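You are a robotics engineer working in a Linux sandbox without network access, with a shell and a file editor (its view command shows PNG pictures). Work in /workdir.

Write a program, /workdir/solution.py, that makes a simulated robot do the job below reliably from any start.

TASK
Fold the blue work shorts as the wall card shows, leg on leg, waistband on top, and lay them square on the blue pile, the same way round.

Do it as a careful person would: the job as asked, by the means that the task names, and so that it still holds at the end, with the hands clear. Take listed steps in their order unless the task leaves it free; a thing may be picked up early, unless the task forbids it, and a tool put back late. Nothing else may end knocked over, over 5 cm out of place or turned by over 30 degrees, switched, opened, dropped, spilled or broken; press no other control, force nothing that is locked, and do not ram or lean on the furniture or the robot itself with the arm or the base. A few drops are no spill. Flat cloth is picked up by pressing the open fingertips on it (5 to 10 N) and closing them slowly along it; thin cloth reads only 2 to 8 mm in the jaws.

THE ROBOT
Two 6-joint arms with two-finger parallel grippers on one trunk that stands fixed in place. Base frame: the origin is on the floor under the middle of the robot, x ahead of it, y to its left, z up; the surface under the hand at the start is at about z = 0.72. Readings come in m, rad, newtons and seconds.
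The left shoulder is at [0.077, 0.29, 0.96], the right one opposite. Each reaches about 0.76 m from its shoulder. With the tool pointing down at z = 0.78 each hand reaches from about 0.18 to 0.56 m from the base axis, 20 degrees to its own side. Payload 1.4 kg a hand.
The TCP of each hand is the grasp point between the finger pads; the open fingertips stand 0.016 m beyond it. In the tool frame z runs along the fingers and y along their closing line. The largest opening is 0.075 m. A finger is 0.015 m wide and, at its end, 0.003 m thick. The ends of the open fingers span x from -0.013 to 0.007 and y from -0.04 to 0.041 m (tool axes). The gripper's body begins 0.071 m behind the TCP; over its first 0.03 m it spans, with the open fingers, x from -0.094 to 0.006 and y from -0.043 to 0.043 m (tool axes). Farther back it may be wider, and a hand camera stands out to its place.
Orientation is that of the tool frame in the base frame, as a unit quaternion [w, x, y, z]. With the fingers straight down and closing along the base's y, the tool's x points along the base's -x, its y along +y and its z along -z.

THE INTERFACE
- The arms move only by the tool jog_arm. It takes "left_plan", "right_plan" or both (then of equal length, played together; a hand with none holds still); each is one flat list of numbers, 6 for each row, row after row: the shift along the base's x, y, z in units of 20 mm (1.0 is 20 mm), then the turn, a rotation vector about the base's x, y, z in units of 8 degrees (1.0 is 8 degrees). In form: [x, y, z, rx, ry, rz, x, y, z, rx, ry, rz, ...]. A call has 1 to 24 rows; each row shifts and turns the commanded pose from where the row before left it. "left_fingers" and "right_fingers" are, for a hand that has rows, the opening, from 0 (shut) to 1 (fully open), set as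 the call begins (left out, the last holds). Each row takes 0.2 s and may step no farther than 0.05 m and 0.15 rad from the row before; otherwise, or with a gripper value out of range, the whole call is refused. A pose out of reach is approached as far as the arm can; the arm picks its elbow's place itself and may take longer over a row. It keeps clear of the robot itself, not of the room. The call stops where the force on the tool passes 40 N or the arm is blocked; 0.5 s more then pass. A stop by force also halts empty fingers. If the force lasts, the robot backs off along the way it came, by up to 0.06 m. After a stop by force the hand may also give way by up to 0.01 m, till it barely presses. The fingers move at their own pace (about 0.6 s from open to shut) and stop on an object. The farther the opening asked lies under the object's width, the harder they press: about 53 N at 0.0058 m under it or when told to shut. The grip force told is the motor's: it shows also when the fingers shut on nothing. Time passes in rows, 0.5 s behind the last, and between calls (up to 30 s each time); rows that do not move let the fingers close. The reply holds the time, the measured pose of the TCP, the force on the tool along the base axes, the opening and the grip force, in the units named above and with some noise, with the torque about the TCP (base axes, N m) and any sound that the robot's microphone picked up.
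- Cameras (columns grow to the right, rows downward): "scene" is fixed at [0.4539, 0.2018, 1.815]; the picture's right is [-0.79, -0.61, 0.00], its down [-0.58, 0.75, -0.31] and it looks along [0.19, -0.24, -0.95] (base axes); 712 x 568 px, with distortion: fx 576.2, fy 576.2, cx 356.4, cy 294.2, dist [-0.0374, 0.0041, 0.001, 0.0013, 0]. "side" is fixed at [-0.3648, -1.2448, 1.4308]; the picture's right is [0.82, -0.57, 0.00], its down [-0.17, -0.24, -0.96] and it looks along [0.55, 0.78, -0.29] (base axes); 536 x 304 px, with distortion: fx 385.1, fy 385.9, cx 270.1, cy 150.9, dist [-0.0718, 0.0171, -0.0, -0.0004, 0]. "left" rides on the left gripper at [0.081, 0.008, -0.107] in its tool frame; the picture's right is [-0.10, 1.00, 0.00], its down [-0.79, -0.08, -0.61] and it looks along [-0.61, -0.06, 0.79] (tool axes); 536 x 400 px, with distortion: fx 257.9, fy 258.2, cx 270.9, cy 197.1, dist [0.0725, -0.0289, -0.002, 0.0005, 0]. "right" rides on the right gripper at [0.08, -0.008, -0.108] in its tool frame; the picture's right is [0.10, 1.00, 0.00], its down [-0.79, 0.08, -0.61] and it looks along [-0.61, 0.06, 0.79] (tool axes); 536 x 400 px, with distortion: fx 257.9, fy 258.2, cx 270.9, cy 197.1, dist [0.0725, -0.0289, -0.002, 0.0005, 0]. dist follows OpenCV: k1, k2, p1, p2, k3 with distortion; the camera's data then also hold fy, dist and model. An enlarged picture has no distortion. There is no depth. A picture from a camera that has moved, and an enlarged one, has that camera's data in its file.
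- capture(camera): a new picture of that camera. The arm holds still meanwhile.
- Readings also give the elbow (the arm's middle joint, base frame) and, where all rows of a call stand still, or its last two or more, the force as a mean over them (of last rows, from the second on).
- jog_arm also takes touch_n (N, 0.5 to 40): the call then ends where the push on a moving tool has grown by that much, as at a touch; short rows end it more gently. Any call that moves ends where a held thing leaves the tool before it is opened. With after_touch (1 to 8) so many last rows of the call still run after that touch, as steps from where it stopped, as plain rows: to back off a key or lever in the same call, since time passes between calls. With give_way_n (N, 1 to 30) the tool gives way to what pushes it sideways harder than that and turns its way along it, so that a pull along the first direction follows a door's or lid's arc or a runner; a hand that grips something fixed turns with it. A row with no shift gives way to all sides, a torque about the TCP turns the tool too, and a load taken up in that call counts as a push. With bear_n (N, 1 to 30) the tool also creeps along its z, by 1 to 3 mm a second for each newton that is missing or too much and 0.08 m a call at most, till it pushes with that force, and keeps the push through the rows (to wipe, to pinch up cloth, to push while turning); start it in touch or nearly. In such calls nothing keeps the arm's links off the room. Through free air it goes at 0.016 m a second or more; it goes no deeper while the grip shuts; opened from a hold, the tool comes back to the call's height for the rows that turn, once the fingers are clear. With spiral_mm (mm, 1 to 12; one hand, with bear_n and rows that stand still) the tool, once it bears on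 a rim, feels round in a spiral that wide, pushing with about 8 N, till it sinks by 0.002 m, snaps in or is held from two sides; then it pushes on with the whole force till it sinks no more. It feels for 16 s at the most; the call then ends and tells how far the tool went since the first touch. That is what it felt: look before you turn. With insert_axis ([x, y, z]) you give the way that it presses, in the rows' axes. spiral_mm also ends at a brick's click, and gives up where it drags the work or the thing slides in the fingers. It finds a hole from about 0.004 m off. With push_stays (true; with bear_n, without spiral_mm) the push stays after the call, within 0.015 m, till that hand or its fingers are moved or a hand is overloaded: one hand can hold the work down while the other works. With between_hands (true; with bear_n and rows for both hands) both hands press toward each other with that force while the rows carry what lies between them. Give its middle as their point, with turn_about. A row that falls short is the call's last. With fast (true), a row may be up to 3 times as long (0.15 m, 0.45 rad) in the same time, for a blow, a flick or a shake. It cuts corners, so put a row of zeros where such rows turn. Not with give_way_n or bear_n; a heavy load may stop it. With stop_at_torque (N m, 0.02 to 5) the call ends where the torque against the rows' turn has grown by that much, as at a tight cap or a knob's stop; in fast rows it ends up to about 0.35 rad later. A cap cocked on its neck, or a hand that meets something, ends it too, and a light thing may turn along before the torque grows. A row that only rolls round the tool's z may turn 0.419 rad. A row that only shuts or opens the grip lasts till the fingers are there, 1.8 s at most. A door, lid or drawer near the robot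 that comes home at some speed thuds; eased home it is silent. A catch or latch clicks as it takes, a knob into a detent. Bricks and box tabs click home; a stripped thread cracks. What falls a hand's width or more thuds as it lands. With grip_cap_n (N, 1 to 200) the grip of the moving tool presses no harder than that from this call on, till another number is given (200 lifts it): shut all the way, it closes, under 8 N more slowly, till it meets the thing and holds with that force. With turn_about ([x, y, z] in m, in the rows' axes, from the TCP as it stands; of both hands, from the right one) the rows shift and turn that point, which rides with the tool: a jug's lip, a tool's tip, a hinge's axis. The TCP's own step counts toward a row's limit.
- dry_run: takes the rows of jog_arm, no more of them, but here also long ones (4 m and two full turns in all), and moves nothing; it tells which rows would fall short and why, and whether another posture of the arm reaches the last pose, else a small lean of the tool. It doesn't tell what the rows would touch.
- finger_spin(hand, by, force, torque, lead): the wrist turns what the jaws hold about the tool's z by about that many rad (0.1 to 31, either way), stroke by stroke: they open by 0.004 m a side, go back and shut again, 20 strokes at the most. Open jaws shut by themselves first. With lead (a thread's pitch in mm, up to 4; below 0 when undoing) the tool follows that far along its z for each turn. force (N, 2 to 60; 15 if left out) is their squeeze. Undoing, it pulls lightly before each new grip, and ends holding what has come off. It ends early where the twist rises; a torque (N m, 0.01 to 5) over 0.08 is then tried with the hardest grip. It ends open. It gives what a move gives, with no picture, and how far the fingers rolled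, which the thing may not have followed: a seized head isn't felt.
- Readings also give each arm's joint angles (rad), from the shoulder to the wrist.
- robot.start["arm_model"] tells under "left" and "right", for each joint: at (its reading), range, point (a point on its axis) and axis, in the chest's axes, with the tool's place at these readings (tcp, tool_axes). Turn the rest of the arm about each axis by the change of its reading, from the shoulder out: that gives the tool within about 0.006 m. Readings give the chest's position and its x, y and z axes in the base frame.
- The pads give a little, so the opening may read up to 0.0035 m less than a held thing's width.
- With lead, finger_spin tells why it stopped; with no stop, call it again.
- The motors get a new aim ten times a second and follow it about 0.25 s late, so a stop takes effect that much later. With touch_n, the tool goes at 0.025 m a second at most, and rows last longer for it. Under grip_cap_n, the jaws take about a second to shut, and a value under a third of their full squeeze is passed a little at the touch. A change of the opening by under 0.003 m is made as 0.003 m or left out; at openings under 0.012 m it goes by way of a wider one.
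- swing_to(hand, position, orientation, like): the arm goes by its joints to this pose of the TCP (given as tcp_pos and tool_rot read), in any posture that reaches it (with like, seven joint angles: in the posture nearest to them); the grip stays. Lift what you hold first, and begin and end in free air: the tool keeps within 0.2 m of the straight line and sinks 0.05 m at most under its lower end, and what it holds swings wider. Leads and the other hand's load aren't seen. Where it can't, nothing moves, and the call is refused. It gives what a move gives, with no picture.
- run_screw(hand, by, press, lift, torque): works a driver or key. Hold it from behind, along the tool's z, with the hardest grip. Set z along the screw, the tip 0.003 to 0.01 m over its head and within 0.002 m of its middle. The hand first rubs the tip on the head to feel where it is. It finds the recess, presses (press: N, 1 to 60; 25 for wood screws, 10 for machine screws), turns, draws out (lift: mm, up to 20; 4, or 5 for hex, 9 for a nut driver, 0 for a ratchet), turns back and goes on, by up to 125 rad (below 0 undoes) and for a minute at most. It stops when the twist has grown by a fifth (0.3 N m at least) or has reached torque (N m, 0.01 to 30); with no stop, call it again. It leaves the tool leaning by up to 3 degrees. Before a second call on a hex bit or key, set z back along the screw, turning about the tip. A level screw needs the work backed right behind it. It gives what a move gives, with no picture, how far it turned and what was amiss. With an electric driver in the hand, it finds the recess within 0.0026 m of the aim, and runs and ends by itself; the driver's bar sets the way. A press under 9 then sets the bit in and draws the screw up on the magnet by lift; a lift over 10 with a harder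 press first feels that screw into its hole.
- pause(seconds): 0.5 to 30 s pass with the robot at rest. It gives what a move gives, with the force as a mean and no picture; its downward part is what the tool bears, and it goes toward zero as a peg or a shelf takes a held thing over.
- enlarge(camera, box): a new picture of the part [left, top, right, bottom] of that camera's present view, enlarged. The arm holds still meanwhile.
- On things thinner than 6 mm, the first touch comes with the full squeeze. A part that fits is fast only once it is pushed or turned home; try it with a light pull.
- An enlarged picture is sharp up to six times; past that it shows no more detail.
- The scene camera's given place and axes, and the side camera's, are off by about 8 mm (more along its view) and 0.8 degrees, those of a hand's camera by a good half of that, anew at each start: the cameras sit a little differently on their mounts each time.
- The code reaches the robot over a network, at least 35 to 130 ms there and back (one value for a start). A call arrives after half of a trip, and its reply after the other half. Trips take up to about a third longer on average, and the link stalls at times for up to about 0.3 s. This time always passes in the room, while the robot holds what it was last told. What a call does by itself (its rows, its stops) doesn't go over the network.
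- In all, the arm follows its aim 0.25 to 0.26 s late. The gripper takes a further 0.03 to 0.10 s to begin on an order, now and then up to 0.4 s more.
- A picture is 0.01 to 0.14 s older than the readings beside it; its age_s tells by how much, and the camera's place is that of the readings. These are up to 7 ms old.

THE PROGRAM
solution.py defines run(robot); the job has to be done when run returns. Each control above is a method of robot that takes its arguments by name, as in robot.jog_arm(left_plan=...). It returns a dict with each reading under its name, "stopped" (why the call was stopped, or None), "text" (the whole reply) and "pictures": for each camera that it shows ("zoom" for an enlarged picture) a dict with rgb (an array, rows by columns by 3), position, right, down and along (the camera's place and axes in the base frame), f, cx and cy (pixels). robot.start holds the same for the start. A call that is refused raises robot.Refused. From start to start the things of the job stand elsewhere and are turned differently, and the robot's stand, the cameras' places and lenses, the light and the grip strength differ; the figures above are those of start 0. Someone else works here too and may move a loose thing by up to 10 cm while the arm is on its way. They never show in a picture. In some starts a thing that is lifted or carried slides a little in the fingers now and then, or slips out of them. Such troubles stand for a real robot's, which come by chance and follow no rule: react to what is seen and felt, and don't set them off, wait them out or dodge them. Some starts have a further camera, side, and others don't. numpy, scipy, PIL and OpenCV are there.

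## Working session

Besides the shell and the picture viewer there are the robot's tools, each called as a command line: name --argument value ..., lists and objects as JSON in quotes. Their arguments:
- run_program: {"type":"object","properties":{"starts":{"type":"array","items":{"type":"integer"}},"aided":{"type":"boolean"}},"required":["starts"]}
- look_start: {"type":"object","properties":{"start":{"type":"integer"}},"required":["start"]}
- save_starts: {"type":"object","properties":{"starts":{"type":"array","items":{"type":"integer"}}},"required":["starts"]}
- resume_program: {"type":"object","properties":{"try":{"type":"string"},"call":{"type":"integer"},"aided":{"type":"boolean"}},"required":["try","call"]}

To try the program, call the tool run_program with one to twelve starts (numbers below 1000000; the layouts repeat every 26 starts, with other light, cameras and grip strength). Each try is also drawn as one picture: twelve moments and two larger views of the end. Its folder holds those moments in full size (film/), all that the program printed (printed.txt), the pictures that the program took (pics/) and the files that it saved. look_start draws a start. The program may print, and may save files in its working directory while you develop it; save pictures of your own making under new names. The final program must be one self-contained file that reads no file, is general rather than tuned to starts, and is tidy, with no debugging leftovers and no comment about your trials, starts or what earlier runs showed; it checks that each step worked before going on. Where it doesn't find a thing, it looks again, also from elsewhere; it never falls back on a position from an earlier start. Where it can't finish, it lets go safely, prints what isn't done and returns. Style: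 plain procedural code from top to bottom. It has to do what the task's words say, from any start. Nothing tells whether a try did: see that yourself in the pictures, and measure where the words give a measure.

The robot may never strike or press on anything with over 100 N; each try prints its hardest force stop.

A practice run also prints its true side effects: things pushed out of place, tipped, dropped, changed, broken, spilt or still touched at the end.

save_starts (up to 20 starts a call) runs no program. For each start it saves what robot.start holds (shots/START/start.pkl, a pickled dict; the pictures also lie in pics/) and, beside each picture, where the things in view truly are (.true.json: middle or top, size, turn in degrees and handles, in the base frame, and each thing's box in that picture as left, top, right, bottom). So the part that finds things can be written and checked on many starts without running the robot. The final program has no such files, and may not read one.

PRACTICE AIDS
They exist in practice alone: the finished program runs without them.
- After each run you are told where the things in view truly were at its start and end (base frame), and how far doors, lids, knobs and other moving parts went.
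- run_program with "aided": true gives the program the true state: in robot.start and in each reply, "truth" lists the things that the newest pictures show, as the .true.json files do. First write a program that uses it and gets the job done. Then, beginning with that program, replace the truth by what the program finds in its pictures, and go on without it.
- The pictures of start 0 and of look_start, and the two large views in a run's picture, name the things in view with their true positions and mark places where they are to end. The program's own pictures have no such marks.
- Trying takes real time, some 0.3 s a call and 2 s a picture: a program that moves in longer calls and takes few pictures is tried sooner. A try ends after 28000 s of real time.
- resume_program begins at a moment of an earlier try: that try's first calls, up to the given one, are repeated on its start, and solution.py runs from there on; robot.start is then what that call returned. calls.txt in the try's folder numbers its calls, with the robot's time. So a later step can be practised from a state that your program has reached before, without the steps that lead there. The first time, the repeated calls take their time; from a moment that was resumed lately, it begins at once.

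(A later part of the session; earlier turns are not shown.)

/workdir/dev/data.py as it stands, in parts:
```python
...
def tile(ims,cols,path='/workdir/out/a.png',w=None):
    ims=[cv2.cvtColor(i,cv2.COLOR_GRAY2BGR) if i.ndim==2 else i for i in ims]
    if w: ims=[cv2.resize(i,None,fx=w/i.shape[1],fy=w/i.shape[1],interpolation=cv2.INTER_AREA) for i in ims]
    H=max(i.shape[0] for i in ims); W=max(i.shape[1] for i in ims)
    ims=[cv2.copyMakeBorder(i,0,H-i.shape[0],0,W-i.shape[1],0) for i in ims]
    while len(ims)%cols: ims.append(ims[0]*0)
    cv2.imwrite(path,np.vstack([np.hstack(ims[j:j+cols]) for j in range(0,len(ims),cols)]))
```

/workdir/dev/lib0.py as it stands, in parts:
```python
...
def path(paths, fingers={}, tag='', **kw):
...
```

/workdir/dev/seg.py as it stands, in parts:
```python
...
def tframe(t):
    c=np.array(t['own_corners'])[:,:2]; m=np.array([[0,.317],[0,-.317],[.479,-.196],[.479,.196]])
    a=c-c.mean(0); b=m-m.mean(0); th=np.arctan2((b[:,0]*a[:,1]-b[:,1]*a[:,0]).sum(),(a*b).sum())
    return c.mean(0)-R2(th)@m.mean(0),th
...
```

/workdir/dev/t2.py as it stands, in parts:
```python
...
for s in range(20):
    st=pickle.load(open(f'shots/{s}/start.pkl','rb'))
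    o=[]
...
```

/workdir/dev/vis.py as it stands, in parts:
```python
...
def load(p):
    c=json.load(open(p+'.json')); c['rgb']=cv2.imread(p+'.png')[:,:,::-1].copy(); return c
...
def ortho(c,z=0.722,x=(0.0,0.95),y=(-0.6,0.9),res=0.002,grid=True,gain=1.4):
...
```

```bash
cd /workdir; cat dev/seg.py dev/data.py dev/sheet.py dev/orth.py
```

```text
import numpy as np, cv2
from scipy.spatial.transform import Rotation as Rot
from scipy.optimize import least_squares
def tones(rgb,s=1.0):
    f=cv2.GaussianBlur(rgb.astype('f4'),(0,0),s)+6
    return np.log(f[...,2]/f[...,0]), f.mean(2)
def blue_level(rgb):
    ch,lum=tones(rgb,2)
    w=np.median(ch[lum>np.percentile(lum,80)])
    m=(ch>w+0.28)&(ch<w+0.58)
    return float(np.median(ch[m]))
def edges(pic,blue,step=3):
    ch,lum=tones(pic['rgb']); ch2,_=tones(pic['rgb'],1.6)
    cloth=cv2.morphologyEx(((ch2>blue-0.12)&(ch2<blue+0.2)).astype('u1'),cv2.MORPH_OPEN,np.ones((3,3)))
    dark=np.median(lum[cloth>0])
    table=cv2.morphologyEx(((ch2<blue-0.34)&(ch2>blue-0.6)&(lum>1.15*dark)).astype('u1'),cv2.MORPH_OPEN,np.ones((2,2)))
    dc=cv2.distanceTransform(1-cloth,cv2.DIST_L2,3); dt=cv2.distanceTransform(1-table,cv2.DIST_L2,3)
    ok=(dc<4)&(dt<3.5)
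    g=ch-(blue-0.29); pts=[]
    for dy,dx in((0,1),(1,0)):
        a=g[:g.shape[0]-dy,:g.shape[1]-dx]; b=g[dy:,dx:]
        y,x=np.nonzero((a*b<0)&ok[:a.shape[0],:a.shape[1]])
        t=a[y,x]/(a[y,x]-b[y,x]); pts.append(np.c_[x+t*dx,y+t*dy])
    pts=np.vstack(pts)
    _,i=np.unique(np.floor(pts/step),axis=0,return_index=True)
    return pts[i],cloth,table
def rays(pic,pts):
    K=np.array([[pic['f'],0,pic['cx']],[0,pic.get('fy',pic['f']),pic['cy']],[0,0,1.]])
    n=cv2.undistortPointsIter(pts.reshape(-1,1,2).astype('f8'),K,np.array(pic.get('dist',[0.]*5),float),None,None,(3,20,1e-6)).reshape(-1,2)
    return np.c_[n,np.ones(len(n))]@np.array([pic['right'],pic['down'],pic['along']])
def ground(o,d,z):
    t=(z-o[2])/np.minimum(d[:,2],-1e-3)
    return o[:2]+d[:,:2]*t[:,None]
def sdf(poly,P):
    a=poly; e=np.roll(poly,-1,0)-a
    d=P[:,None]-a; t=np.clip((d*e).sum(2)/(e*e).sum(1),0,1)
    dist=np.sqrt(((d-t[...,None]*e)**2).sum(2).min(1))
    cr=((a[:,1]>P[:,1:])!=(a[:,1]+e[:,1]>P[:,1:]))&((d[...,0]*e[:,1]-d[...,1]*e[:,0])*np.sign(e[:,1])<0)
    return np.where(cr.sum(1)%2,-dist,dist)
def R2(a): return np.array([[np.cos(a),-np.sin(a)],[np.sin(a),np.cos(a)]])
def tframe(t):
    c=np.array(t['own_corners'])[:,:2]; m=np.array([[0,.317],[0,-.317],[.479,-.196],[.479,.196]])
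    a=c-c.mean(0); b=m-m.mean(0); th=np.arctan2((b[:,0]*a[:,1]-b[:,1]*a[:,0]).sum(),(a*b).sum())
    return c.mean(0)-R2(th)@m.mean(0),th
HALF=np.array([[.189,0],[.183,.009],[.165,.0175],[0,.035],[0,.3185],[.17,.302],[.192,.286],[.225,.284],[.30,.266],[.37,.238],[.44,.198],[.479,.197]])
FLAT=np.vstack([HALF,HALF[:0:-1]*[1,-1]])
TOP=np.array([(0.135,0.152),(0.131,-0.040),(0.087,-0.043),(0.062,-0.059),(0.061,-0.137),(-0.11,-0.130),(-0.137,-0.119),(-0.129,0.157)])
LOW=np.array([(0.125,0.150),(0.125,-0.039),(0.087,-0.040),(0.06,-0.056),(0.053,-0.151),(-0.05,-0.145),(-0.11,-0.134),(-0.146,-0.110),(-0.133,0.155)])
def miss(shape,pose,o,d):
    return np.min([sdf(poly,(ground(o,d,z)-pose[:2])@R2(pose[2])) for poly,z in shape],0)
SHORTS=[(FLAT,0.722),(FLAT,0.728)]; PILE=[(TOP,0.750),(LOW,0.728)]
import pickle,cv2,numpy as np,sys
sys.path.insert(0,'/workdir/dev')
from vis import *
def getlog(run):
    am,log=pickle.load(open(f'/workdir/runs/{run}/log.pkl','rb'))
    for r in log:
        for n,p in r['pictures'].items():
            p['rgb']=cv2.imdecode(p['rgb'],1); r['cam']=n; r['pic']=p
    return am,log
def tile(ims,cols,path='/workdir/out/a.png',w=None):
    ims=[cv2.cvtColor(i,cv2.COLOR_GRAY2BGR) if i.ndim==2 else i for i in ims]
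    if w: ims=[cv2.resize(i,None,fx=w/i.shape[1],fy=w/i.shape[1],interpolation=cv2.INTER_AREA) for i in ims]
    H=max(i.shape[0] for i in ims); W=max(i.shape[1] for i in ims)
    ims=[cv2.copyMakeBorder(i,0,H-i.shape[0],0,W-i.shape[1],0) for i in ims]
    while len(ims)%cols: ims.append(ims[0]*0)
    cv2.imwrite(path,np.vstack([np.hstack(ims[j:j+cols]) for j in range(0,len(ims),cols)]))
import sys,glob,cv2,numpy as np,os
# usage: sheet.py run pattern[,pattern] cols width [from] [to]
run=glob.glob(f'/workdir/runs/{int(sys.argv[1]):03d}_*')[0]
pats=sys.argv[2].split(','); cols=int(sys.argv[3]); w=int(sys.argv[4])
lo=int(sys.argv[5]) if len(sys.argv)>5 else 1; hi=int(sys.argv[6]) if len(sys.argv)>6 else 9999
fs=[f for f in sorted(glob.glob(run+'/pics/*.png')) if any(p in os.path.basename(f) for p in pats) and lo<=int(os.path.basename(f).split('_')[0])<=hi]
h=int(w*0.76); ims=[]
for f in fs:
    im=cv2.imread(f); s=min(w/im.shape[1],h/im.shape[0]); im=cv2.resize(im,None,fx=s,fy=s,interpolation=cv2.INTER_AREA)
    im=(255*(im/255.)**0.75).astype('u1')
    o=np.zeros((h,w,3),'u1'); o[:im.shape[0],:im.shape[1]]=im[:h,:w]; cv2.putText(o,os.path.basename(f)[:-4],(3,14),0,0.5,(0,255,255),1); ims.append(o)
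while len(ims)%cols: ims.append(np.zeros((h,w,3),'u1'))
cv2.imwrite('/workdir/out/a.png',np.vstack([np.hstack(ims[j:j+cols]) for j in range(0,len(ims),cols)]))
import sys,glob; sys.path.insert(0,'/workdir/dev')
from vis import *
# orth.py run n1,n2 [res] [x0 x1 y0 y1] [z]
run=glob.glob(f'/workdir/runs/{int(sys.argv[1]):03d}_*')[0]
res=float(sys.argv[3]) if len(sys.argv)>3 else 0.002
b=list(map(float,sys.argv[4:8])) if len(sys.argv)>7 else [0.1,0.85,-0.45,0.75]
z=float(sys.argv[8]) if len(sys.argv)>8 else 0.724
ims=[]
for n in sys.argv[2].split(','):
    f=glob.glob(f'{run}/pics/{int(n):03d}_*.png'); f=[x for x in f if 'scene' in x] or f
    o=ortho(load(f[0][:-4]),z=z,x=b[:2],y=b[2:],res=res,gain=1.7); cv2.putText(o,n,(3,14),0,0.5,(0,255,255),1); ims.append(o)
c=max(1,min(len(ims),1850//ims[0].shape[1]))
while len(ims)%c: ims.append(ims[0]*0)
cv2.imwrite('/workdir/out/b.png',np.vstack([np.hstack(ims[j:j+c]) for j in range(0,len(ims),c)]))
```

```bash
cd /workdir; for n in 3 4 6 8 12; do echo "#### e$n"; cat dev/e$n.py; done
```

```text
#### e3
def run(robot):
    init(robot)
    H,th=frame(robot.start['truth'])
    M={'left':(0.38,0.18),'right':(0.06,-0.22)}
    K0=W(H,th,0.185,0); K1=np.array([0.455,K0[1]-0.02,ZT])
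    def at(s,h,z):
        a=th+(90-th)*s
        K=K0+(K1-K0)*np.array([s**3,s,0])+np.sin(np.pi*s)*np.array([0,0.04,0])
        return poke(h,W(K,a,M[h][0]-0.185,M[h][1],z))
    go({h:at(0,h,0.04) for h in LR},tag='above',fingers={'left':0,'right':0})
    go({h:at(0,h,-0.012) for h in LR},step=0.012,tag='press')
    for s0,s1 in ((0,.5),(.5,1)):
        path({h:[at(s,h,-0.012) for s in np.linspace(s0,s1,13)[1:]] for h in LR},tag='turn')
        truth()
    rel(LR,[0,0,0.08],tag='up')
    go(PARK,tag='park')
    truth()
#### e4
def run(robot):
    init(robot)
    K=V(0.46,-0.04); P=V(0.27,-0.08)
    at=lambda a,z: poke('right',K+rot2(a)@(P-K)+[0,0,z])
    go({'left':poke('left',V(0.40,0.18,ZT+0.04)),'right':at(0,0.05)},tag='above')
    go({'left':poke('left',V(0.40,0.18,ZT-0.012)),'right':at(0,-0.012)},tag='press',step=0.013)
    path({'right':[at(a,-0.012) for a in np.linspace(0,42,7)[1:]]},tag='leg')
    rel(LR,[0,0,0.09],tag='up')
    c=corners(); B,B2,A2,A=c
    e=(A2-A); e[2]=0; e/=np.linalg.norm(e); u=np.array([-e[1],e[0],0]); yaw=np.degrees(np.arctan2(e[1],e[0]))
    gA=A+0.010*e-0.025*u; gB=B+0.012*e+0.025*u; gA[2]=gB[2]=ZT
    gB[0]=max(gB[0],0.185)
    pinch({'left':tip(gA,ori(yaw-90)),'right':tip(gB,ori(yaw+90))})
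    snap('left','right')
    rel(LR,[0.005,0,0.05],tag='lift')
    snap('left','right','scene')
#### e6
def run(robot):
    init(robot)
    go({'right':tip(V(0.30,-0.19,ZT+0.07),ori(80))},tag='turn')
    go({'right':tip(V(0.22,-0.19,ZT+0.03),ori(85,5,180))},tag='above')
    go({'right':tip(V(0.22,-0.19,ZT-0.010),ori(85,5,180))},tag='press',step=0.014)
    go({'right':tip(V(0.35,-0.175,ZT-0.010),ori(85,5,180))},tag='push',step=0.025)
    rel('right',[0,0,0.06])
    c=corners(); B,B2,A2,A=c
    gA=A+[0.008,-0.022,0]; gB=B+[0.010,0.025,0]; gA[2]=gB[2]=ZT
    if gB[0]<0.21: return
    go({'left':tip(gA+[0,0,0.06],ori(-92))})
    pinch({'left':tip(gA,ori(-92)),'right':tip(gB,ori(90))},opening=0.7)
    snap('left','right')
    rel(LR,[0.005,0,0.05],tag='lift')
    snap('left','right')
#### e8
def run(robot):
    init(robot)
    B,A=V(0.275,-0.24),V(0.286,0.243)
    D=0.020
    gA=A+[D-0.0225-0.004,-0.028,0]; gB=B+[D-0.0225-0.004,0.035,0]
    go({'left':tip(gA+[0,0,0.06],ori(-92))})
    pinch({'left':tip(gA,ori(-92)),'right':tip(gB,ori(90))},opening=0.6,press=0.010)
    snap('left','right')
    def P(xa,za,la,xb,zb,lb,sb):
        dy=np.sqrt(0.440**2-(za-zb)**2-(xa-xb)**2)
        return {'left':tip(V(xa,0.225,ZT+za),ori(-90,la,0)),'right':tip(V(xb,0.225-dy,ZT+zb),rv([0,-np.radians(lb),0])@ori(90,sb))}
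    curve([P(0.29,0.03,-10,0.28,0.04,-10,0),P(0.29,0.10,-20,0.27,0.18,-20,15)],tag='slide')
    snap('left','right')
    curve([P(0.24,0.16,-15,0.24,0.27,-5,30),P(0.22,0.21,-5,0.21,0.34,5,40)],tag='slide')
    c=corners(); snap('left','right')
    B,B2,A2,A=c
    e=B2-A2; e[2]=0; th=np.degrees(np.arctan2(e[1],e[0]))+75.9+90
    print('th',th)
    u=rot2(th)@[1,0,0]; v=rot2(th)@[0,1,0]
    a=A2+(D-0.005)*v-0.026*u; b=B2+(D-0.003)*v+0.030*u
    def Q(s,za,zb,la,lb,sb):
        pa=a+v*s*0.176; pb=b+v*s*0.295; pa[2]=ZT+za; pb[2]=ZT+zb
        return {'left':tip(pa,ori(th-180,la,0)),'right':tip(pb,rv([0,-np.radians(lb),0])@ori(th,sb))}
    curve([Q(1,0.17,0.29,-15,0,30),Q(0.5,0.11,0.18,-20,10,15)],tag='fold')
    snap('left','right')
    curve([Q(0.15,0.045,0.06,-25,15,5),Q(0,0.010,0.010,-25,18,0)],tag='fold')
    snap('left','right')
    hold(LR,1,fingers={'left':0.7,'right':0.7},tag='open')
    rel(LR,[0.01,0,0.07],step=0.02)
    go(PARK,tag='park')
    truth()
#### e12
def run(robot):
    init(robot)
    H,th=V(0.351,-0.218),98.5
    M0=W(H,th,0.2,-0.14); M1=V(0.43,0.09); T=-3
    def at(s,z):
        M=M0+(M1-M0)*s; a=th+(T-th)*s
        return {'left':poke('left',M+rot2(a)@[0.17,0.05,z]),'right':poke('right',M+rot2(a)@[-0.13,-0.04,z])}
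    go(at(0,0.05),tag='above',fingers={'left':0,'right':0})
    go(at(0,-0.006),tag='press',step=0.014)
    curve([at(s,-0.006) for s in np.linspace(0,1,13)[1:]],tag='turn')
    rel(LR,[0,0,0.06])
    go({'left':tip(V(0.36,0.36,0.85),ori(80)),'right':tip(V(0.33,-0.22,0.85),ori(70))},tag='aside',fingers={'left':1,'right':1})
    H,th=sframe()
    def P(M,a,z,l,w=0.105,s=20):
        return {'left':tip(M+rot2(a)@[0,w,z],lean(ori(a+90,-5),l,a)),'right':tip(M+rot2(a)@[0,-w,z],lean(ori(a+90,s),l,a))}
    M=W(H,th,0.203,-0.137)
    go(P(M,th,0.09,0),tag='over')
    pinch(P(M,th,0,0),opening=1,press=0.010)
    E=V(0.33,0.15); a=-20
    Q=lambda s,z,l: P(E+rot2(a)@[s,0,0],a,z,l)
    curve([P(M+[0.01,0,0],th,0.10,8),P(V(0.48,0.08),-5,0.21,30),Q(0.24,0.32,52),Q(0.32,0.32,60)],tag='lift')
    snap('scene','left','right'); zoom()
    curve([Q(0.33,0.29,60),Q(0.26,0.255,55),Q(0.235,0.21,50),Q(0.15,0.16,40)],tag='lay')
    snap('scene'); zoom()
    curve([Q(0.07,0.09,35),Q(0,0.03,30)],tag='lay')
    snap('scene','left','right')
    hold('right',1,fingers={'right':0.6},tag='open')
    curve([{'right':Q(-0.03,0.05,20)['right']},{'right':Q(-0.03,0.13,5)['right']},{'right':tip(V(0.28,-0.30,0.93),ori(20))}],tag='away')
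    truth(); zoom()
    L=lambda x,y,z,a,l: {'left':tip(V(x,y,ZT+z),lean(ori(a+90,-5),l,a))}
    curve([L(0.43,0.28,0.075,-25,25),L(0.47,0.38,0.075,-30,25)],tag='drag')
    truth(); snap('left'); zoom()
    curve([L(0.46,0.47,0.065,-25,25),L(0.39,0.56,0.06,-10,22)],tag='drag')
    truth(); snap('left'); zoom()
    curve([L(0.275,0.612,0.055,4,15)],tag='drag')
    hold('left',1,fingers={'left':0.6},tag='open')
    curve([L(0.26,0.612,0.13,4,0)],tag='away')
    go({'left':tip(V(0.30,0.2,0.95),ori(20))},tag='aside')
    truth(); zoom()
```

```bash
cd /workdir; ls runs/016_start8 runs/016_start8/pics runs/016_start8/film; tail -30 runs/016_start8/printed.txt | cut -c1-400; cat runs/016_start8/calls.txt | cut -c1-120 | tail -45; cat dev/vis.py; cat dev/t5.py
```

```text
runs/016_start8:
calls.txt
film
film.png
pics
printed.txt
solution.py

runs/016_start8/film:
00_54s.png
01_54s.png
02_65s.png
03_72s.png
04_77s.png
05_80s.png
06_88s.png
07_88s.png
08_90s.png
09_93s.png
10_100s.png
11_100s.png

runs/016_start8/pics:
056_scene.json
056_scene.png
063_scene.json
063_scene.png
070_scene.json
070_scene.png
071_left.json
071_left.png
072_right.json
072_right.png
073_zoom.json
073_zoom.png
075_scene.json
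075_scene.png
076_zoom.json
076_zoom.png
078_scene.json
078_scene.png
079_left.json
079_left.png
080_right.json
080_right.png
084_scene.json
084_scene.png
085_zoom.json
085_zoom.png
087_scene.json
087_scene.png
088_left.json
088_left.png
089_zoom.json
089_zoom.png
091_scene.json
091_scene.png
092_left.json
092_left.png
093_zoom.json
093_zoom.png
099_scene.json
099_scene.png
100_zoom.json
100_zoom.png
over     t=67.2 r p=[ 0.45  -0.028  0.825] e=[-1. -0.  0.] r=[-0.  1. -0.] F=[-6.5, -3.2, -0.4] w=0.0749
above    t=68.2 l p=[0.419 0.186 0.78 ] e=[ 1. -0.  4.] r=[ 0. -0. -0.] F=[0.3, -0.3, 1.6] w=0.0749
above    t=68.2 r p=[ 0.451 -0.027  0.778] e=[0. 2. 3.] r=[-0.  1. -0.] F=[1.4, 0.7, 0.6] w=0.0749
press    t=69.5 l p=[0.421 0.185 0.739] e=[ 3. -2. 13.] r=[-0. -0. -0.] F=[-4.4, 2.2, 8.6] w=0.0749
press    t=69.5 r p=[ 0.453 -0.024  0.741] e=[ 2.  4. 16.] r=[ 0.  0. -0.] F=[-0.3, -1.1, 6.0] w=0.0749
close    t=72.5 l p=[0.426 0.181 0.739] e=[ 7. -5. 13.] r=[-1. -2.  0.] F=[-1.3, 0.4, 5.6] w=0.0064
close    t=72.5 r p=[ 0.459 -0.019  0.741] e=[ 8.  9. 16.] r=[ 1. -1. -0.] F=[0.7, 0.1, 5.7] w=0.0099
lift     t=77.1 l p=[0.647 0.146 1.032] e=[ -7.   0. -16.] r=[1. 3. 0.] F=[4.4, 0.1, -0.5] w=0.0058
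lift     t=77.1 r p=[ 0.576 -0.056  1.039] e=[-5.  3. -8.] r=[-0.  2.  1.] F=[0.9, 1.9, 1.0] w=0.008
lay      t=80.2 l p=[0.496 0.199 0.888] e=[-2. -3. -4.] r=[0. 1. 0.] F=[3.6, -1.2, -0.1] w=0.0058
lay      t=80.2 r p=[0.424 0.002 0.89 ] e=[ 0.  3. -2.] r=[0. 1. 0.] F=[3.7, 4.3, -2.0] w=0.008
lay      t=82.6 l p=[0.362 0.251 0.768] e=[ 3. -2.  4.] r=[-0. -1.  0.] F=[3.3, -1.0, -2.4] w=0.0058
lay      t=82.6 r p=[0.287 0.053 0.767] e=[2. 4. 4.] r=[ 1. -0.  0.] F=[0.4, -2.8, 1.4] w=0.008
open     t=83.8 r p=[0.286 0.052 0.765] e=[1. 4. 2.] r=[1. 0. 0.] F=[-0.7, -1.5, 0.9] w=0.0448
away     t=88.0 r p=[ 0.279 -0.297  0.946] e=[-1.  3. -0.] r=[ 1. -0.  0.] F=[-2.2, 0.0, -1.1] w=0.0448
{'name': 'blue work shorts', 'centre': [0.422, 0.117, 0.732], 'top_z': 0.776, 'own_corners': [[0.426, -0.045, 0.721], [0.43, -0.077, 0.722], [0.553, 0.011, 0.724], [0.535, 0.007, 0.735]], 'lies_open': 0.31, 'neck': [0.607, 0.186, 0.739]}
drag     t=90.2 l p=[0.462 0.38  0.809] e=[-3. -5. -0.] r=[-1.  0.  1.] F=[-3.0, -2.8, -0.1] w=0.0058
{'name': 'blue work shorts', 'centre': [0.455, 0.252, 0.738], 'top_z': 0.817, 'own_corners': [[0.383, 0.109, 0.721], [0.371, 0.079, 0.722], [0.522, 0.102, 0.724], [0.505, 0.106, 0.734]], 'lies_open': 0.29, 'neck': [0.651, 0.232, 0.739]}
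drag     t=92.6 l p=[0.388 0.55  0.795] e=[  3. -12.  -0.] r=[-2. -1. -1.] F=[3.8, 1.6, -1.3] w=0.0058
{'name': 'blue work shorts', 'centre': [0.448, 0.415, 0.755], 'top_z': 0.801, 'own_corners': [[0.448, 0.239, 0.721], [0.462, 0.227, 0.736], [0.568, 0.317, 0.722], [0.553, 0.313, 0.73]], 'lies_open': 0.29, 'neck': [0.625, 0.491, 0.733]}
drag     t=94.4 l p=[0.29  0.595 0.791] e=[ 19. -18.   1.] r=[-2. -2. -3.] F=[3.3, -7.0, -1.3] w=0.0058
   >> ['the left forearm leant on something, up to 9 N']
open     t=95.5 l p=[0.284 0.597 0.79 ] e=[ 13. -17.  -1.] r=[-1.  0. -2.] F=[3.6, 2.8, -2.1] w=0.0448
   >> ['the left forearm leant on something, up to 11 N']
away     t=96.9 l p=[0.246 0.573 0.836] e=[-14. -40. -30.] r=[-9.  1. -0.] F=[1.5, 1.2, 0.7] w=0.0448
FULL {'stopped': 'stopped in row 3 (left hand): the arm was blocked; the commanded pose is now the measured one', 'text': "t: 96.9\nleft_tcp_pos: [0.2459, 0.5732, 0.8356]\nleft_tool_rot: [0.094, 0.725, -0.678, 0.079]\nleft_wrist_force: [1.5, 1.2, 0.7]\nleft_wrist_torque: [-0.1, 0.05, 0.02]\nleft_width: 0.0448\nleft_grasp_force: 0.0\nleft_joint angles: [-1.091, 0.691, 0.0, 1.548, 1.126, 1.471, 0.53
   >> ['the left forearm leant on something, up to 20 N', 'stops so far: 1', 'stopped in row 3 (left hand): the arm was blocked; the commanded pose is now the measured one', 'STOP stopped in row 3 (left hand): the arm was blocked; the commanded pose is now the measured one', 'short']
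aside    t=99.5 l p=[0.3   0.206 0.963] e=[ 0.  6. -3.] r=[-1. -1.  0.] F=[-3.0, 0.9, -1.8] w=0.0448
   >> ['stops so far: 1']
{'name': 'blue work shorts', 'centre': [0.388, 0.482, 0.76], 'top_z': 0.777, 'own_corners': [[0.445, 0.324, 0.724], [0.458, 0.306, 0.735], [0.543, 0.421, 0.756], [0.526, 0.413, 0.764]], 'lies_open': 0.31, 'neck': [0.543, 0.605, 0.771]}
37 47.1 s capture
38 49.1 s jog_arm
39 50.1 s jog_arm
40 53.6 s jog_arm
41 53.7 s capture
42 56.5 s jog_arm
43 58.1 s jog_arm
44 61.1 s jog_arm
45 62.1 s jog_arm
46 65.3 s jog_arm
47 65.4 s capture
48 67.2 s jog_arm
49 68.2 s jog_arm
50 69.5 s jog_arm
51 72.5 s jog_arm
52 77.1 s jog_arm
53 77.2 s capture
54 77.2 s capture
55 77.3 s capture
56 77.4 s enlarge
57 80.2 s jog_arm
58 80.3 s capture
59 80.3 s enlarge
60 82.6 s jog_arm
61 82.7 s capture
62 82.8 s capture
63 82.9 s capture
64 83.8 s jog_arm
65 88.0 s jog_arm
66 88.1 s capture
67 88.2 s enlarge
68 90.2 s jog_arm
69 90.2 s capture
70 90.3 s capture
71 90.4 s enlarge
72 92.6 s jog_arm
73 92.7 s capture
74 92.7 s capture
75 92.8 s enlarge
76 94.4 s jog_arm
77 95.5 s jog_arm
78 96.9 s jog_arm
79 99.5 s jog_arm
80 99.5 s capture
81 99.6 s enlarge
import numpy as np, cv2, json, pickle
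def load(p):
    c=json.load(open(p+'.json')); c['rgb']=cv2.imread(p+'.png')[:,:,::-1].copy(); return c
def proj(c,P):
    P=np.asarray(P,float)-np.array(c['position'])
    d=P@np.array(c['along']); x=P@np.array(c['right'])/d; y=P@np.array(c['down'])/d
    r2=x*x+y*y
    if 'dist' in c:
        k1,k2,p1,p2,k3=c['dist']; g=1+k1*r2+k2*r2*r2+k3*r2**3
        x,y=x*g+2*p1*x*y+p2*(r2+2*x*x), y*g+p1*(r2+2*y*y)+2*p2*x*y
    u=c['f']*x+c['cx']; v=c.get('fy',c['f'])*y+c['cy']
    bad=(d<=0.01)|(r2>2.2)
    return np.where(bad,-1e3,u),np.where(bad,-1e3,v)
def ortho(c,z=0.722,x=(0.0,0.95),y=(-0.6,0.9),res=0.002,grid=True,gain=1.4):
    xs=np.arange(x[1],x[0],-res); ys=np.arange(y[1],y[0],-res)
    X,Y=np.meshgrid(xs,ys,indexing='ij')
    u,v=proj(c,np.stack([X,Y,np.full_like(X,z)],-1))
    o=cv2.remap(np.ascontiguousarray(c['rgb'][:,:,::-1]),u.astype('f4'),v.astype('f4'),cv2.INTER_LINEAR)
    o=np.clip(o*gain,0,255).astype('u1')
    if grid:
        for gx in np.arange(np.ceil(x[0]*10)/10,x[1],0.1):
            for gy in np.arange(np.ceil(y[0]*10)/10,y[1],0.1):
                cv2.circle(o,(int(round((y[1]-gy)/res)),int(round((x[1]-gx)/res))),1,(0,255,255) if abs(gy)>1e-6 and abs(gx-0.5)>1e-6 else (0,0,255),-1)
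    return o
import sys; sys.path.insert(0,'/workdir/dev')
from data import *; from seg import *
exec(open('/workdir/dev/lib0.py').read())
np.set_printoptions(precision=1,suppress=True,linewidth=190)
res=pickle.load(open('out/fits.pkl','rb'))
def campose(p): return np.array(p['position']),np.array([p['right'],p['down'],p['along']]).T
for run in('017_start1','017_start17','017_start5','017_start0'):
    st=pickle.load(open(f'shots/{run[9:]}/start.pkl','rb'))
    for h in LR:
        ks=[k for k in res if k[:2]==(run,h)]; G['am']=res[ks[0]][6]
        p0,R0=meas(h,st); c0,C0=campose(st['pictures'][h]); mp=R0.T@(c0-p0); mR=R0.T@C0
        data=[]
        for k in ks:
            x,sd,d,S,P,pic,_=res[k]; c,C=campose(pic); R=C@mR.T; p=c-R@mp
            q,e=ik(h,p,R,it=200); _,_,pts,ax=fk(h,q)
            # gravity torque of a unit mass at the wrist and at the tool
            tw=np.cross(pts[4]-pts,[0,0,-1.]); tw=(tw*ax).sum(1); tt=(np.cross(p-0.09*R[:,2]-pts,[0,0,-1.])*ax).sum(1)
            data.append((c,R,p,pts,ax,tt,d[::2],S,P,x,sd))
        def corr(y,D,at=None):
            c,R,p,pts,ax,tt=D[:6]; dq=y[:6]+y[12:18]*tt
            if at is not None: return dq@np.cross(ax,p-pts)+y[18:21]+np.cross(y[21:24],p-pts[0]),dq@ax+y[21:24]
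            return dq@ax+R@y[6:9]+y[21:24], dq@np.cross(ax,c-pts)+R@y[9:12]+y[18:21]+np.cross(y[21:24],c-pts[0])
        def f(y):
            out=[]
            for D in data:
                w,t=corr(y,D); oo=D[0]+t; dd=Rot.from_rotvec(w).apply(D[6])
                rng=np.linalg.norm(np.c_[ground(oo,dd,.725)-oo[:2],np.full(len(dd),oo[2]-.725)],axis=1)
                out.append(np.minimum(miss(SHORTS,D[7],oo,dd),miss(PILE,D[8],oo,dd))/(0.002+0.003*rng**2/(oo[2]-.725)))
            return np.concatenate(out)
        for name,k,b in(('off',1e-5,1e-5),('sag',0.2,1e-5)):
            sig=np.r_[[.03]*6,[.007]*3,[.004]*3,np.array([0,1,1,1,1,0])*k+1e-5,[b]*3,[b]*3]
            s=least_squares(lambda z:np.r_[f(z*sig),z],np.zeros(24),loss='soft_l1',max_nfev=12); y=s.x*sig
            print(run[4:],h[0],name,'rms %.2f'%np.sqrt(np.mean(f(y)**2)),'dq',np.degrees(y[:6]),'mount',np.degrees(y[6:9]),y[9:12]*1e3,'k',np.degrees(y[13:17]))
        print('    tcp err',*[(corr(y,D,1)[0]*1e3).round() for D in data[:11]])
```

View /workdir/start0/pics/000_scene.png

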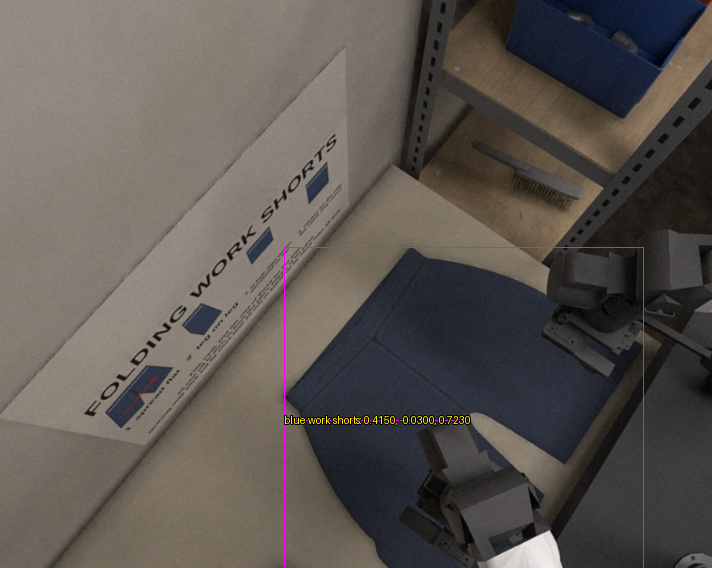

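View /workdir/out/card.png

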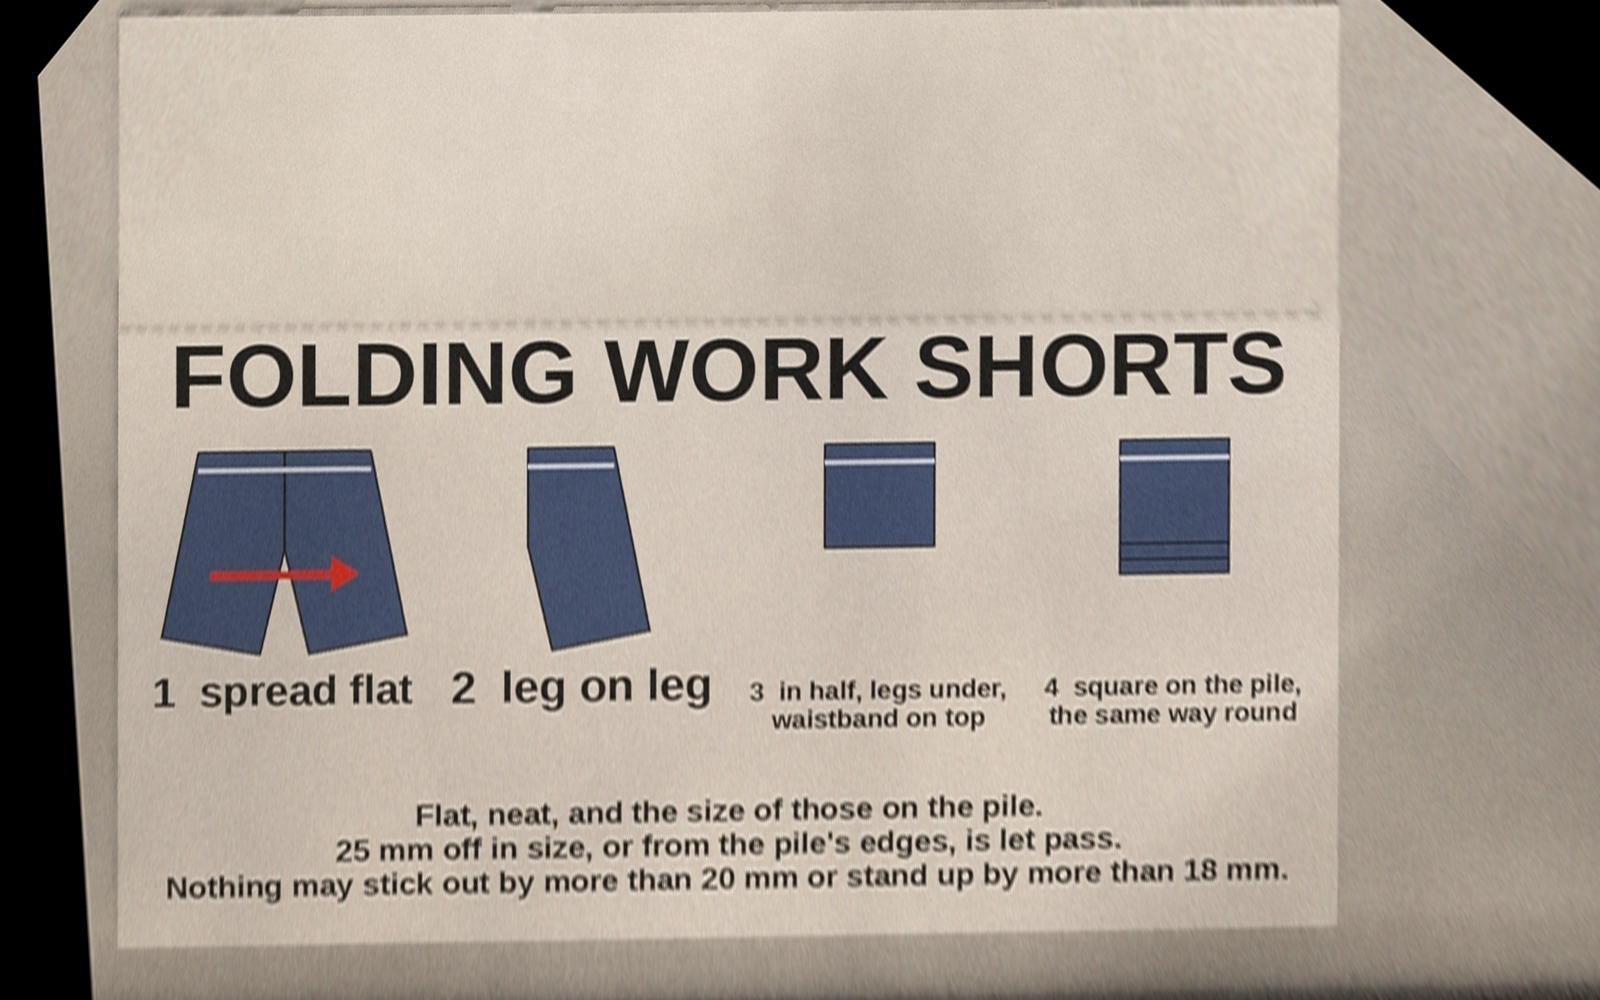

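```bash
cd /workdir; python3 dev/orth.py 16 63,78,84,87,91,99 0.002 0.1 0.85 -0.35 0.75 0.735; cat dev/t4.py
```

```text
import sys; sys.path.insert(0,'/workdir/dev')
from data import *; from seg import *
np.set_printoptions(precision=1,suppress=True,linewidth=170)
res={}
for run in('017_start1','017_start17','017_start5','017_start0'):
    am,log=getlog(run)
    ts=[t for q in log for t in q['truth']]
    H,th=tframe([t for t in ts if 'own_corners' in t][0]); S=np.r_[H,th]
    t={t['centre'][2]:t for t in ts if 'folded' in t['name']}[0.744]; P=np.r_[t['centre'][:2],np.radians(t['yaw']+90)]
    for cam in('left','right'):
        blue=blue_level([r for r in log if r['cam']==cam][0]['pic']['rgb'])
        for k,r in enumerate([r for r in log if r['cam']==cam]):
            pic=r['pic']; pts,_,_=edges(pic,blue,5); d=rays(pic,pts); o=np.array(pic['position'])
            def f(x,d):
                oo=o+x[3:]; dd=Rot.from_rotvec(x[:3]).apply(d)
                rng=np.linalg.norm(np.c_[ground(oo,dd,.725)-oo[:2],np.full(len(dd),oo[2]-.725)],axis=1)
                return np.minimum(miss(SHORTS,S,oo,dd),miss(PILE,P,oo,dd))/(0.002+0.003*rng**2/(oo[2]-.725))
            d=d[(d[:,2]<-0.2)]; d=d[np.abs(f(np.zeros(6),d))<25]
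            x=np.zeros(6)
            for sc in(8,3,1):
                s=least_squares(lambda x:np.r_[f(x,d),x[:3]/0.05*2,x[3:]/0.008*2],x,loss='cauchy',f_scale=sc,x_scale=[1,1,1,.3,.3,.3]); x=s.x
            e=f(x,d); sd=np.sqrt(np.diag(np.linalg.inv(s.jac.T@s.jac)))
            print(run[4:],cam[0],k,'rot',np.degrees(x[:3]),'pos',x[3:]*1000,'n',len(d),'in %.2f'%np.mean(np.abs(e)<1),'sd %.1f %.0f'%(np.degrees(sd[:3]).max(),1000*sd[3:].max()), 'blue %.2f'%(blue_level(pic['rgb'])-blue))
            res[run,cam,k]=(x,sd,d[np.abs(e)<2],S,P,pic,am)
pickle.dump(res,open('out/fits.pkl','wb'))
```

View /workdir/out/b.png

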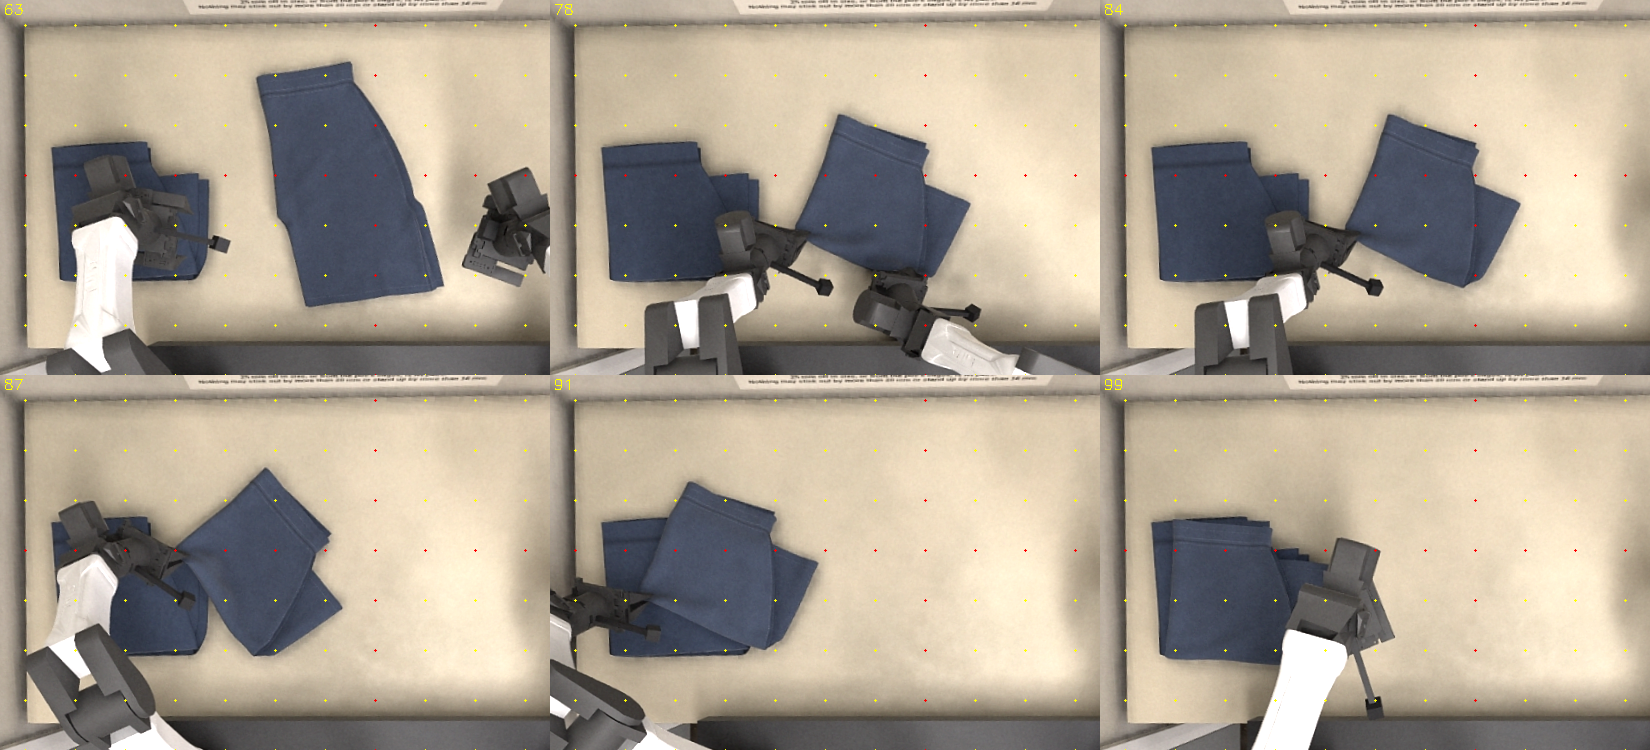

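View /workdir/runs/016_start8/film.png

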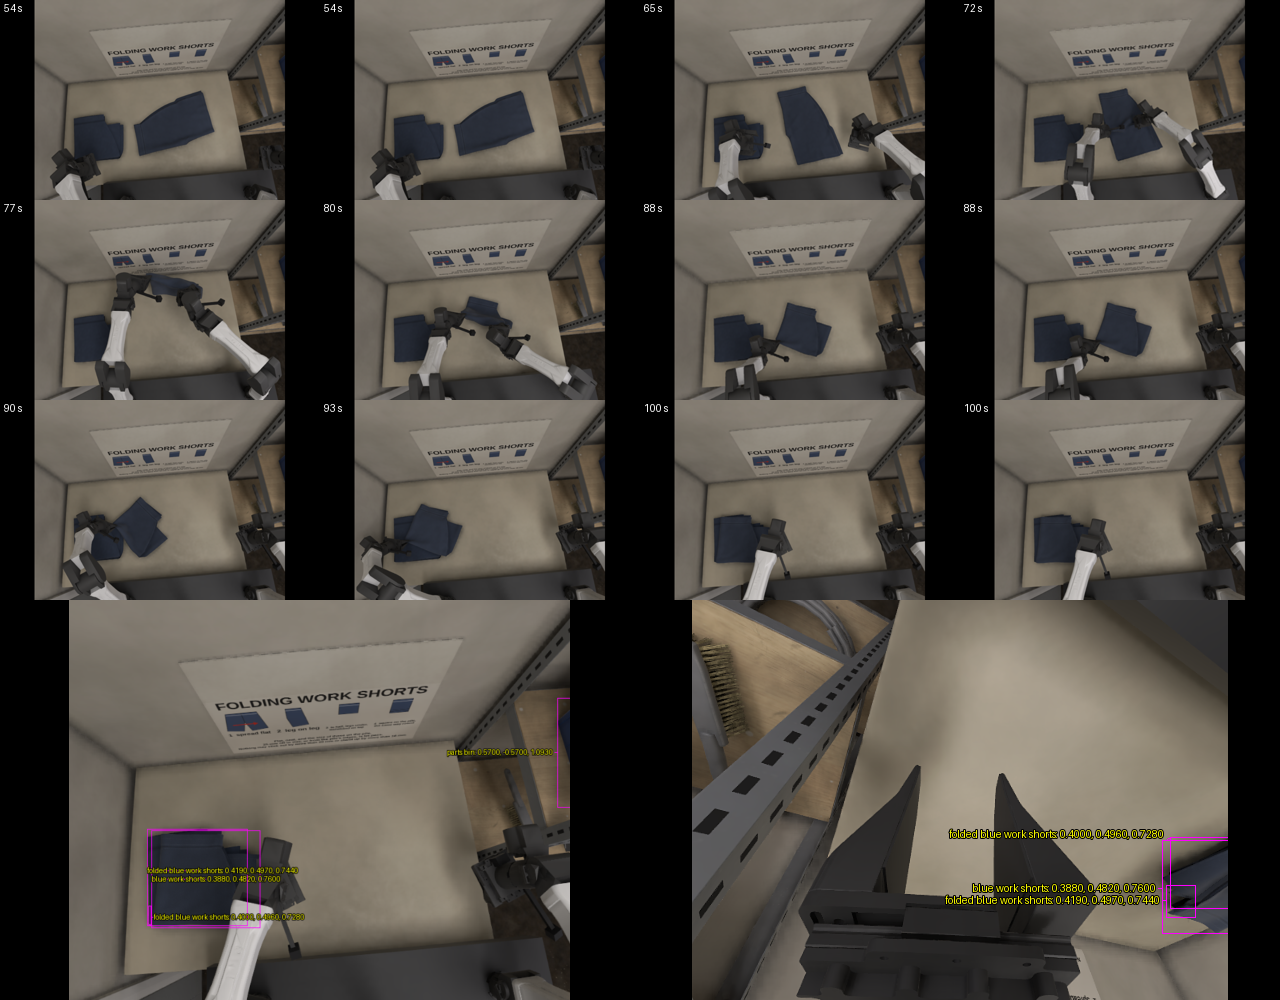

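```bash
cd /workdir; cat > dev/lay2.py <<'E'
import sys; sys.path.insert(0,'/workdir/dev')
from data import *; from seg import *
import glob,json
ims=[]
for s in range(20):
    st=pickle.load(open(f'shots/{s}/start.pkl','rb'))
    ts=[t for f in glob.glob(f'shots/{s}/**/*.true.json',recursive=True) for t in (lambda j: j if isinstance(j,list) else j.get('things',j))(json.load(open(f)))]
    sh=[t for t in ts if 'own_corners' in t][0]; H,th=tframe(sh)
    pl=[t for t in ts if 'folded' in t['name'] and t['centre'][2]>0.74]
    rel=(np.array(pl[0]['centre'][:2])-H)@R2(th) if pl else None
    print(s,H.round(3),round(np.degrees(th),1),None if rel is None else (rel.round(3),round(pl[0]['yaw']+90-np.degrees(th),1)),list(st['pictures']))
    p=st['pictures']['scene']
    o=ortho(p,z=0.72,x=(H[0]-0.15,H[0]+0.7),y=(H[1]-0.45,H[1]+0.85),res=0.0036,grid=False,gain=1.6)
    for u in(0,0.6): cv2.line(o,(0,int((0.7-u)/0.0036)),(400,int((0.7-u)/0.0036)),(0,255,255),1)
    for v in(-0.34,0.755): cv2.line(o,(int((0.85-v)/0.0036),0),(int((0.85-v)/0.0036),400),(0,255,255),1)
    cv2.putText(o,str(s),(3,14),0,0.5,(0,0,255),1); ims.append(o)
tile(ims,5)
E
python3 dev/lay2.py
```

```text
0 [ 0.177 -0.025] -1.6 None ['scene', 'right', 'left', 'side']
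1 [ 0.22  -0.045] 2.8 None ['scene', 'right', 'left', 'side']
2 [ 0.222 -0.124] 0.0 None ['scene', 'right', 'left', 'side']
3 [0.239 0.002] 2.5 (array([0.273, 0.52 ]), np.float64(-11.5)) ['scene', 'right', 'left', 'side']
4 [0.265 0.072] -0.6 (array([0.2  , 0.558]), np.float64(4.6)) ['scene', 'right', 'left', 'side']
5 [0.311 0.028] -0.9 None ['scene', 'right', 'left', 'side']
6 [ 0.226 -0.028] -1.3 None ['scene', 'right', 'left', 'side']
7 [0.223 0.015] -1.4 None ['scene', 'right', 'left', 'side']
8 [ 0.21  -0.024] -0.3 None ['scene', 'right', 'left', 'side']
9 [0.258 0.019] 1.0 None ['scene', 'right', 'left', 'side']
10 [ 0.203 -0.029] -2.3 None ['scene', 'right', 'left', 'side']
11 [0.183 0.044] -0.1 (array([0.21 , 0.519]), np.float64(8.1)) ['scene', 'right', 'left', 'side']
12 [ 0.183 -0.056] -0.1 (array([0.228, 0.499]), np.float64(-9.9)) ['scene', 'right', 'left', 'side']
13 [ 0.224 -0.094] 1.6 None ['scene', 'right', 'left', 'side']
14 [ 0.217 -0.024] 0.4 None ['scene', 'right', 'left', 'side']
15 [ 0.269 -0.149] 1.9 (array([0.141, 0.559]), np.float64(-0.9)) ['scene', 'right', 'left', 'side']
16 [0.218 0.008] 1.8 (array([0.159, 0.54 ]), np.float64(1.2)) ['scene', 'right', 'left', 'side']
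17 [ 0.233 -0.056] -0.1 (array([0.207, 0.513]), np.float64(-0.9)) ['scene', 'right', 'left', 'side']
18 [ 0.203 -0.09 ] 1.9 None ['scene', 'right', 'left', 'side']
19 [0.197 0.08 ] -1.1 (array([0.199, 0.522]), np.float64(6.1)) ['scene', 'right', 'left', 'side']
```

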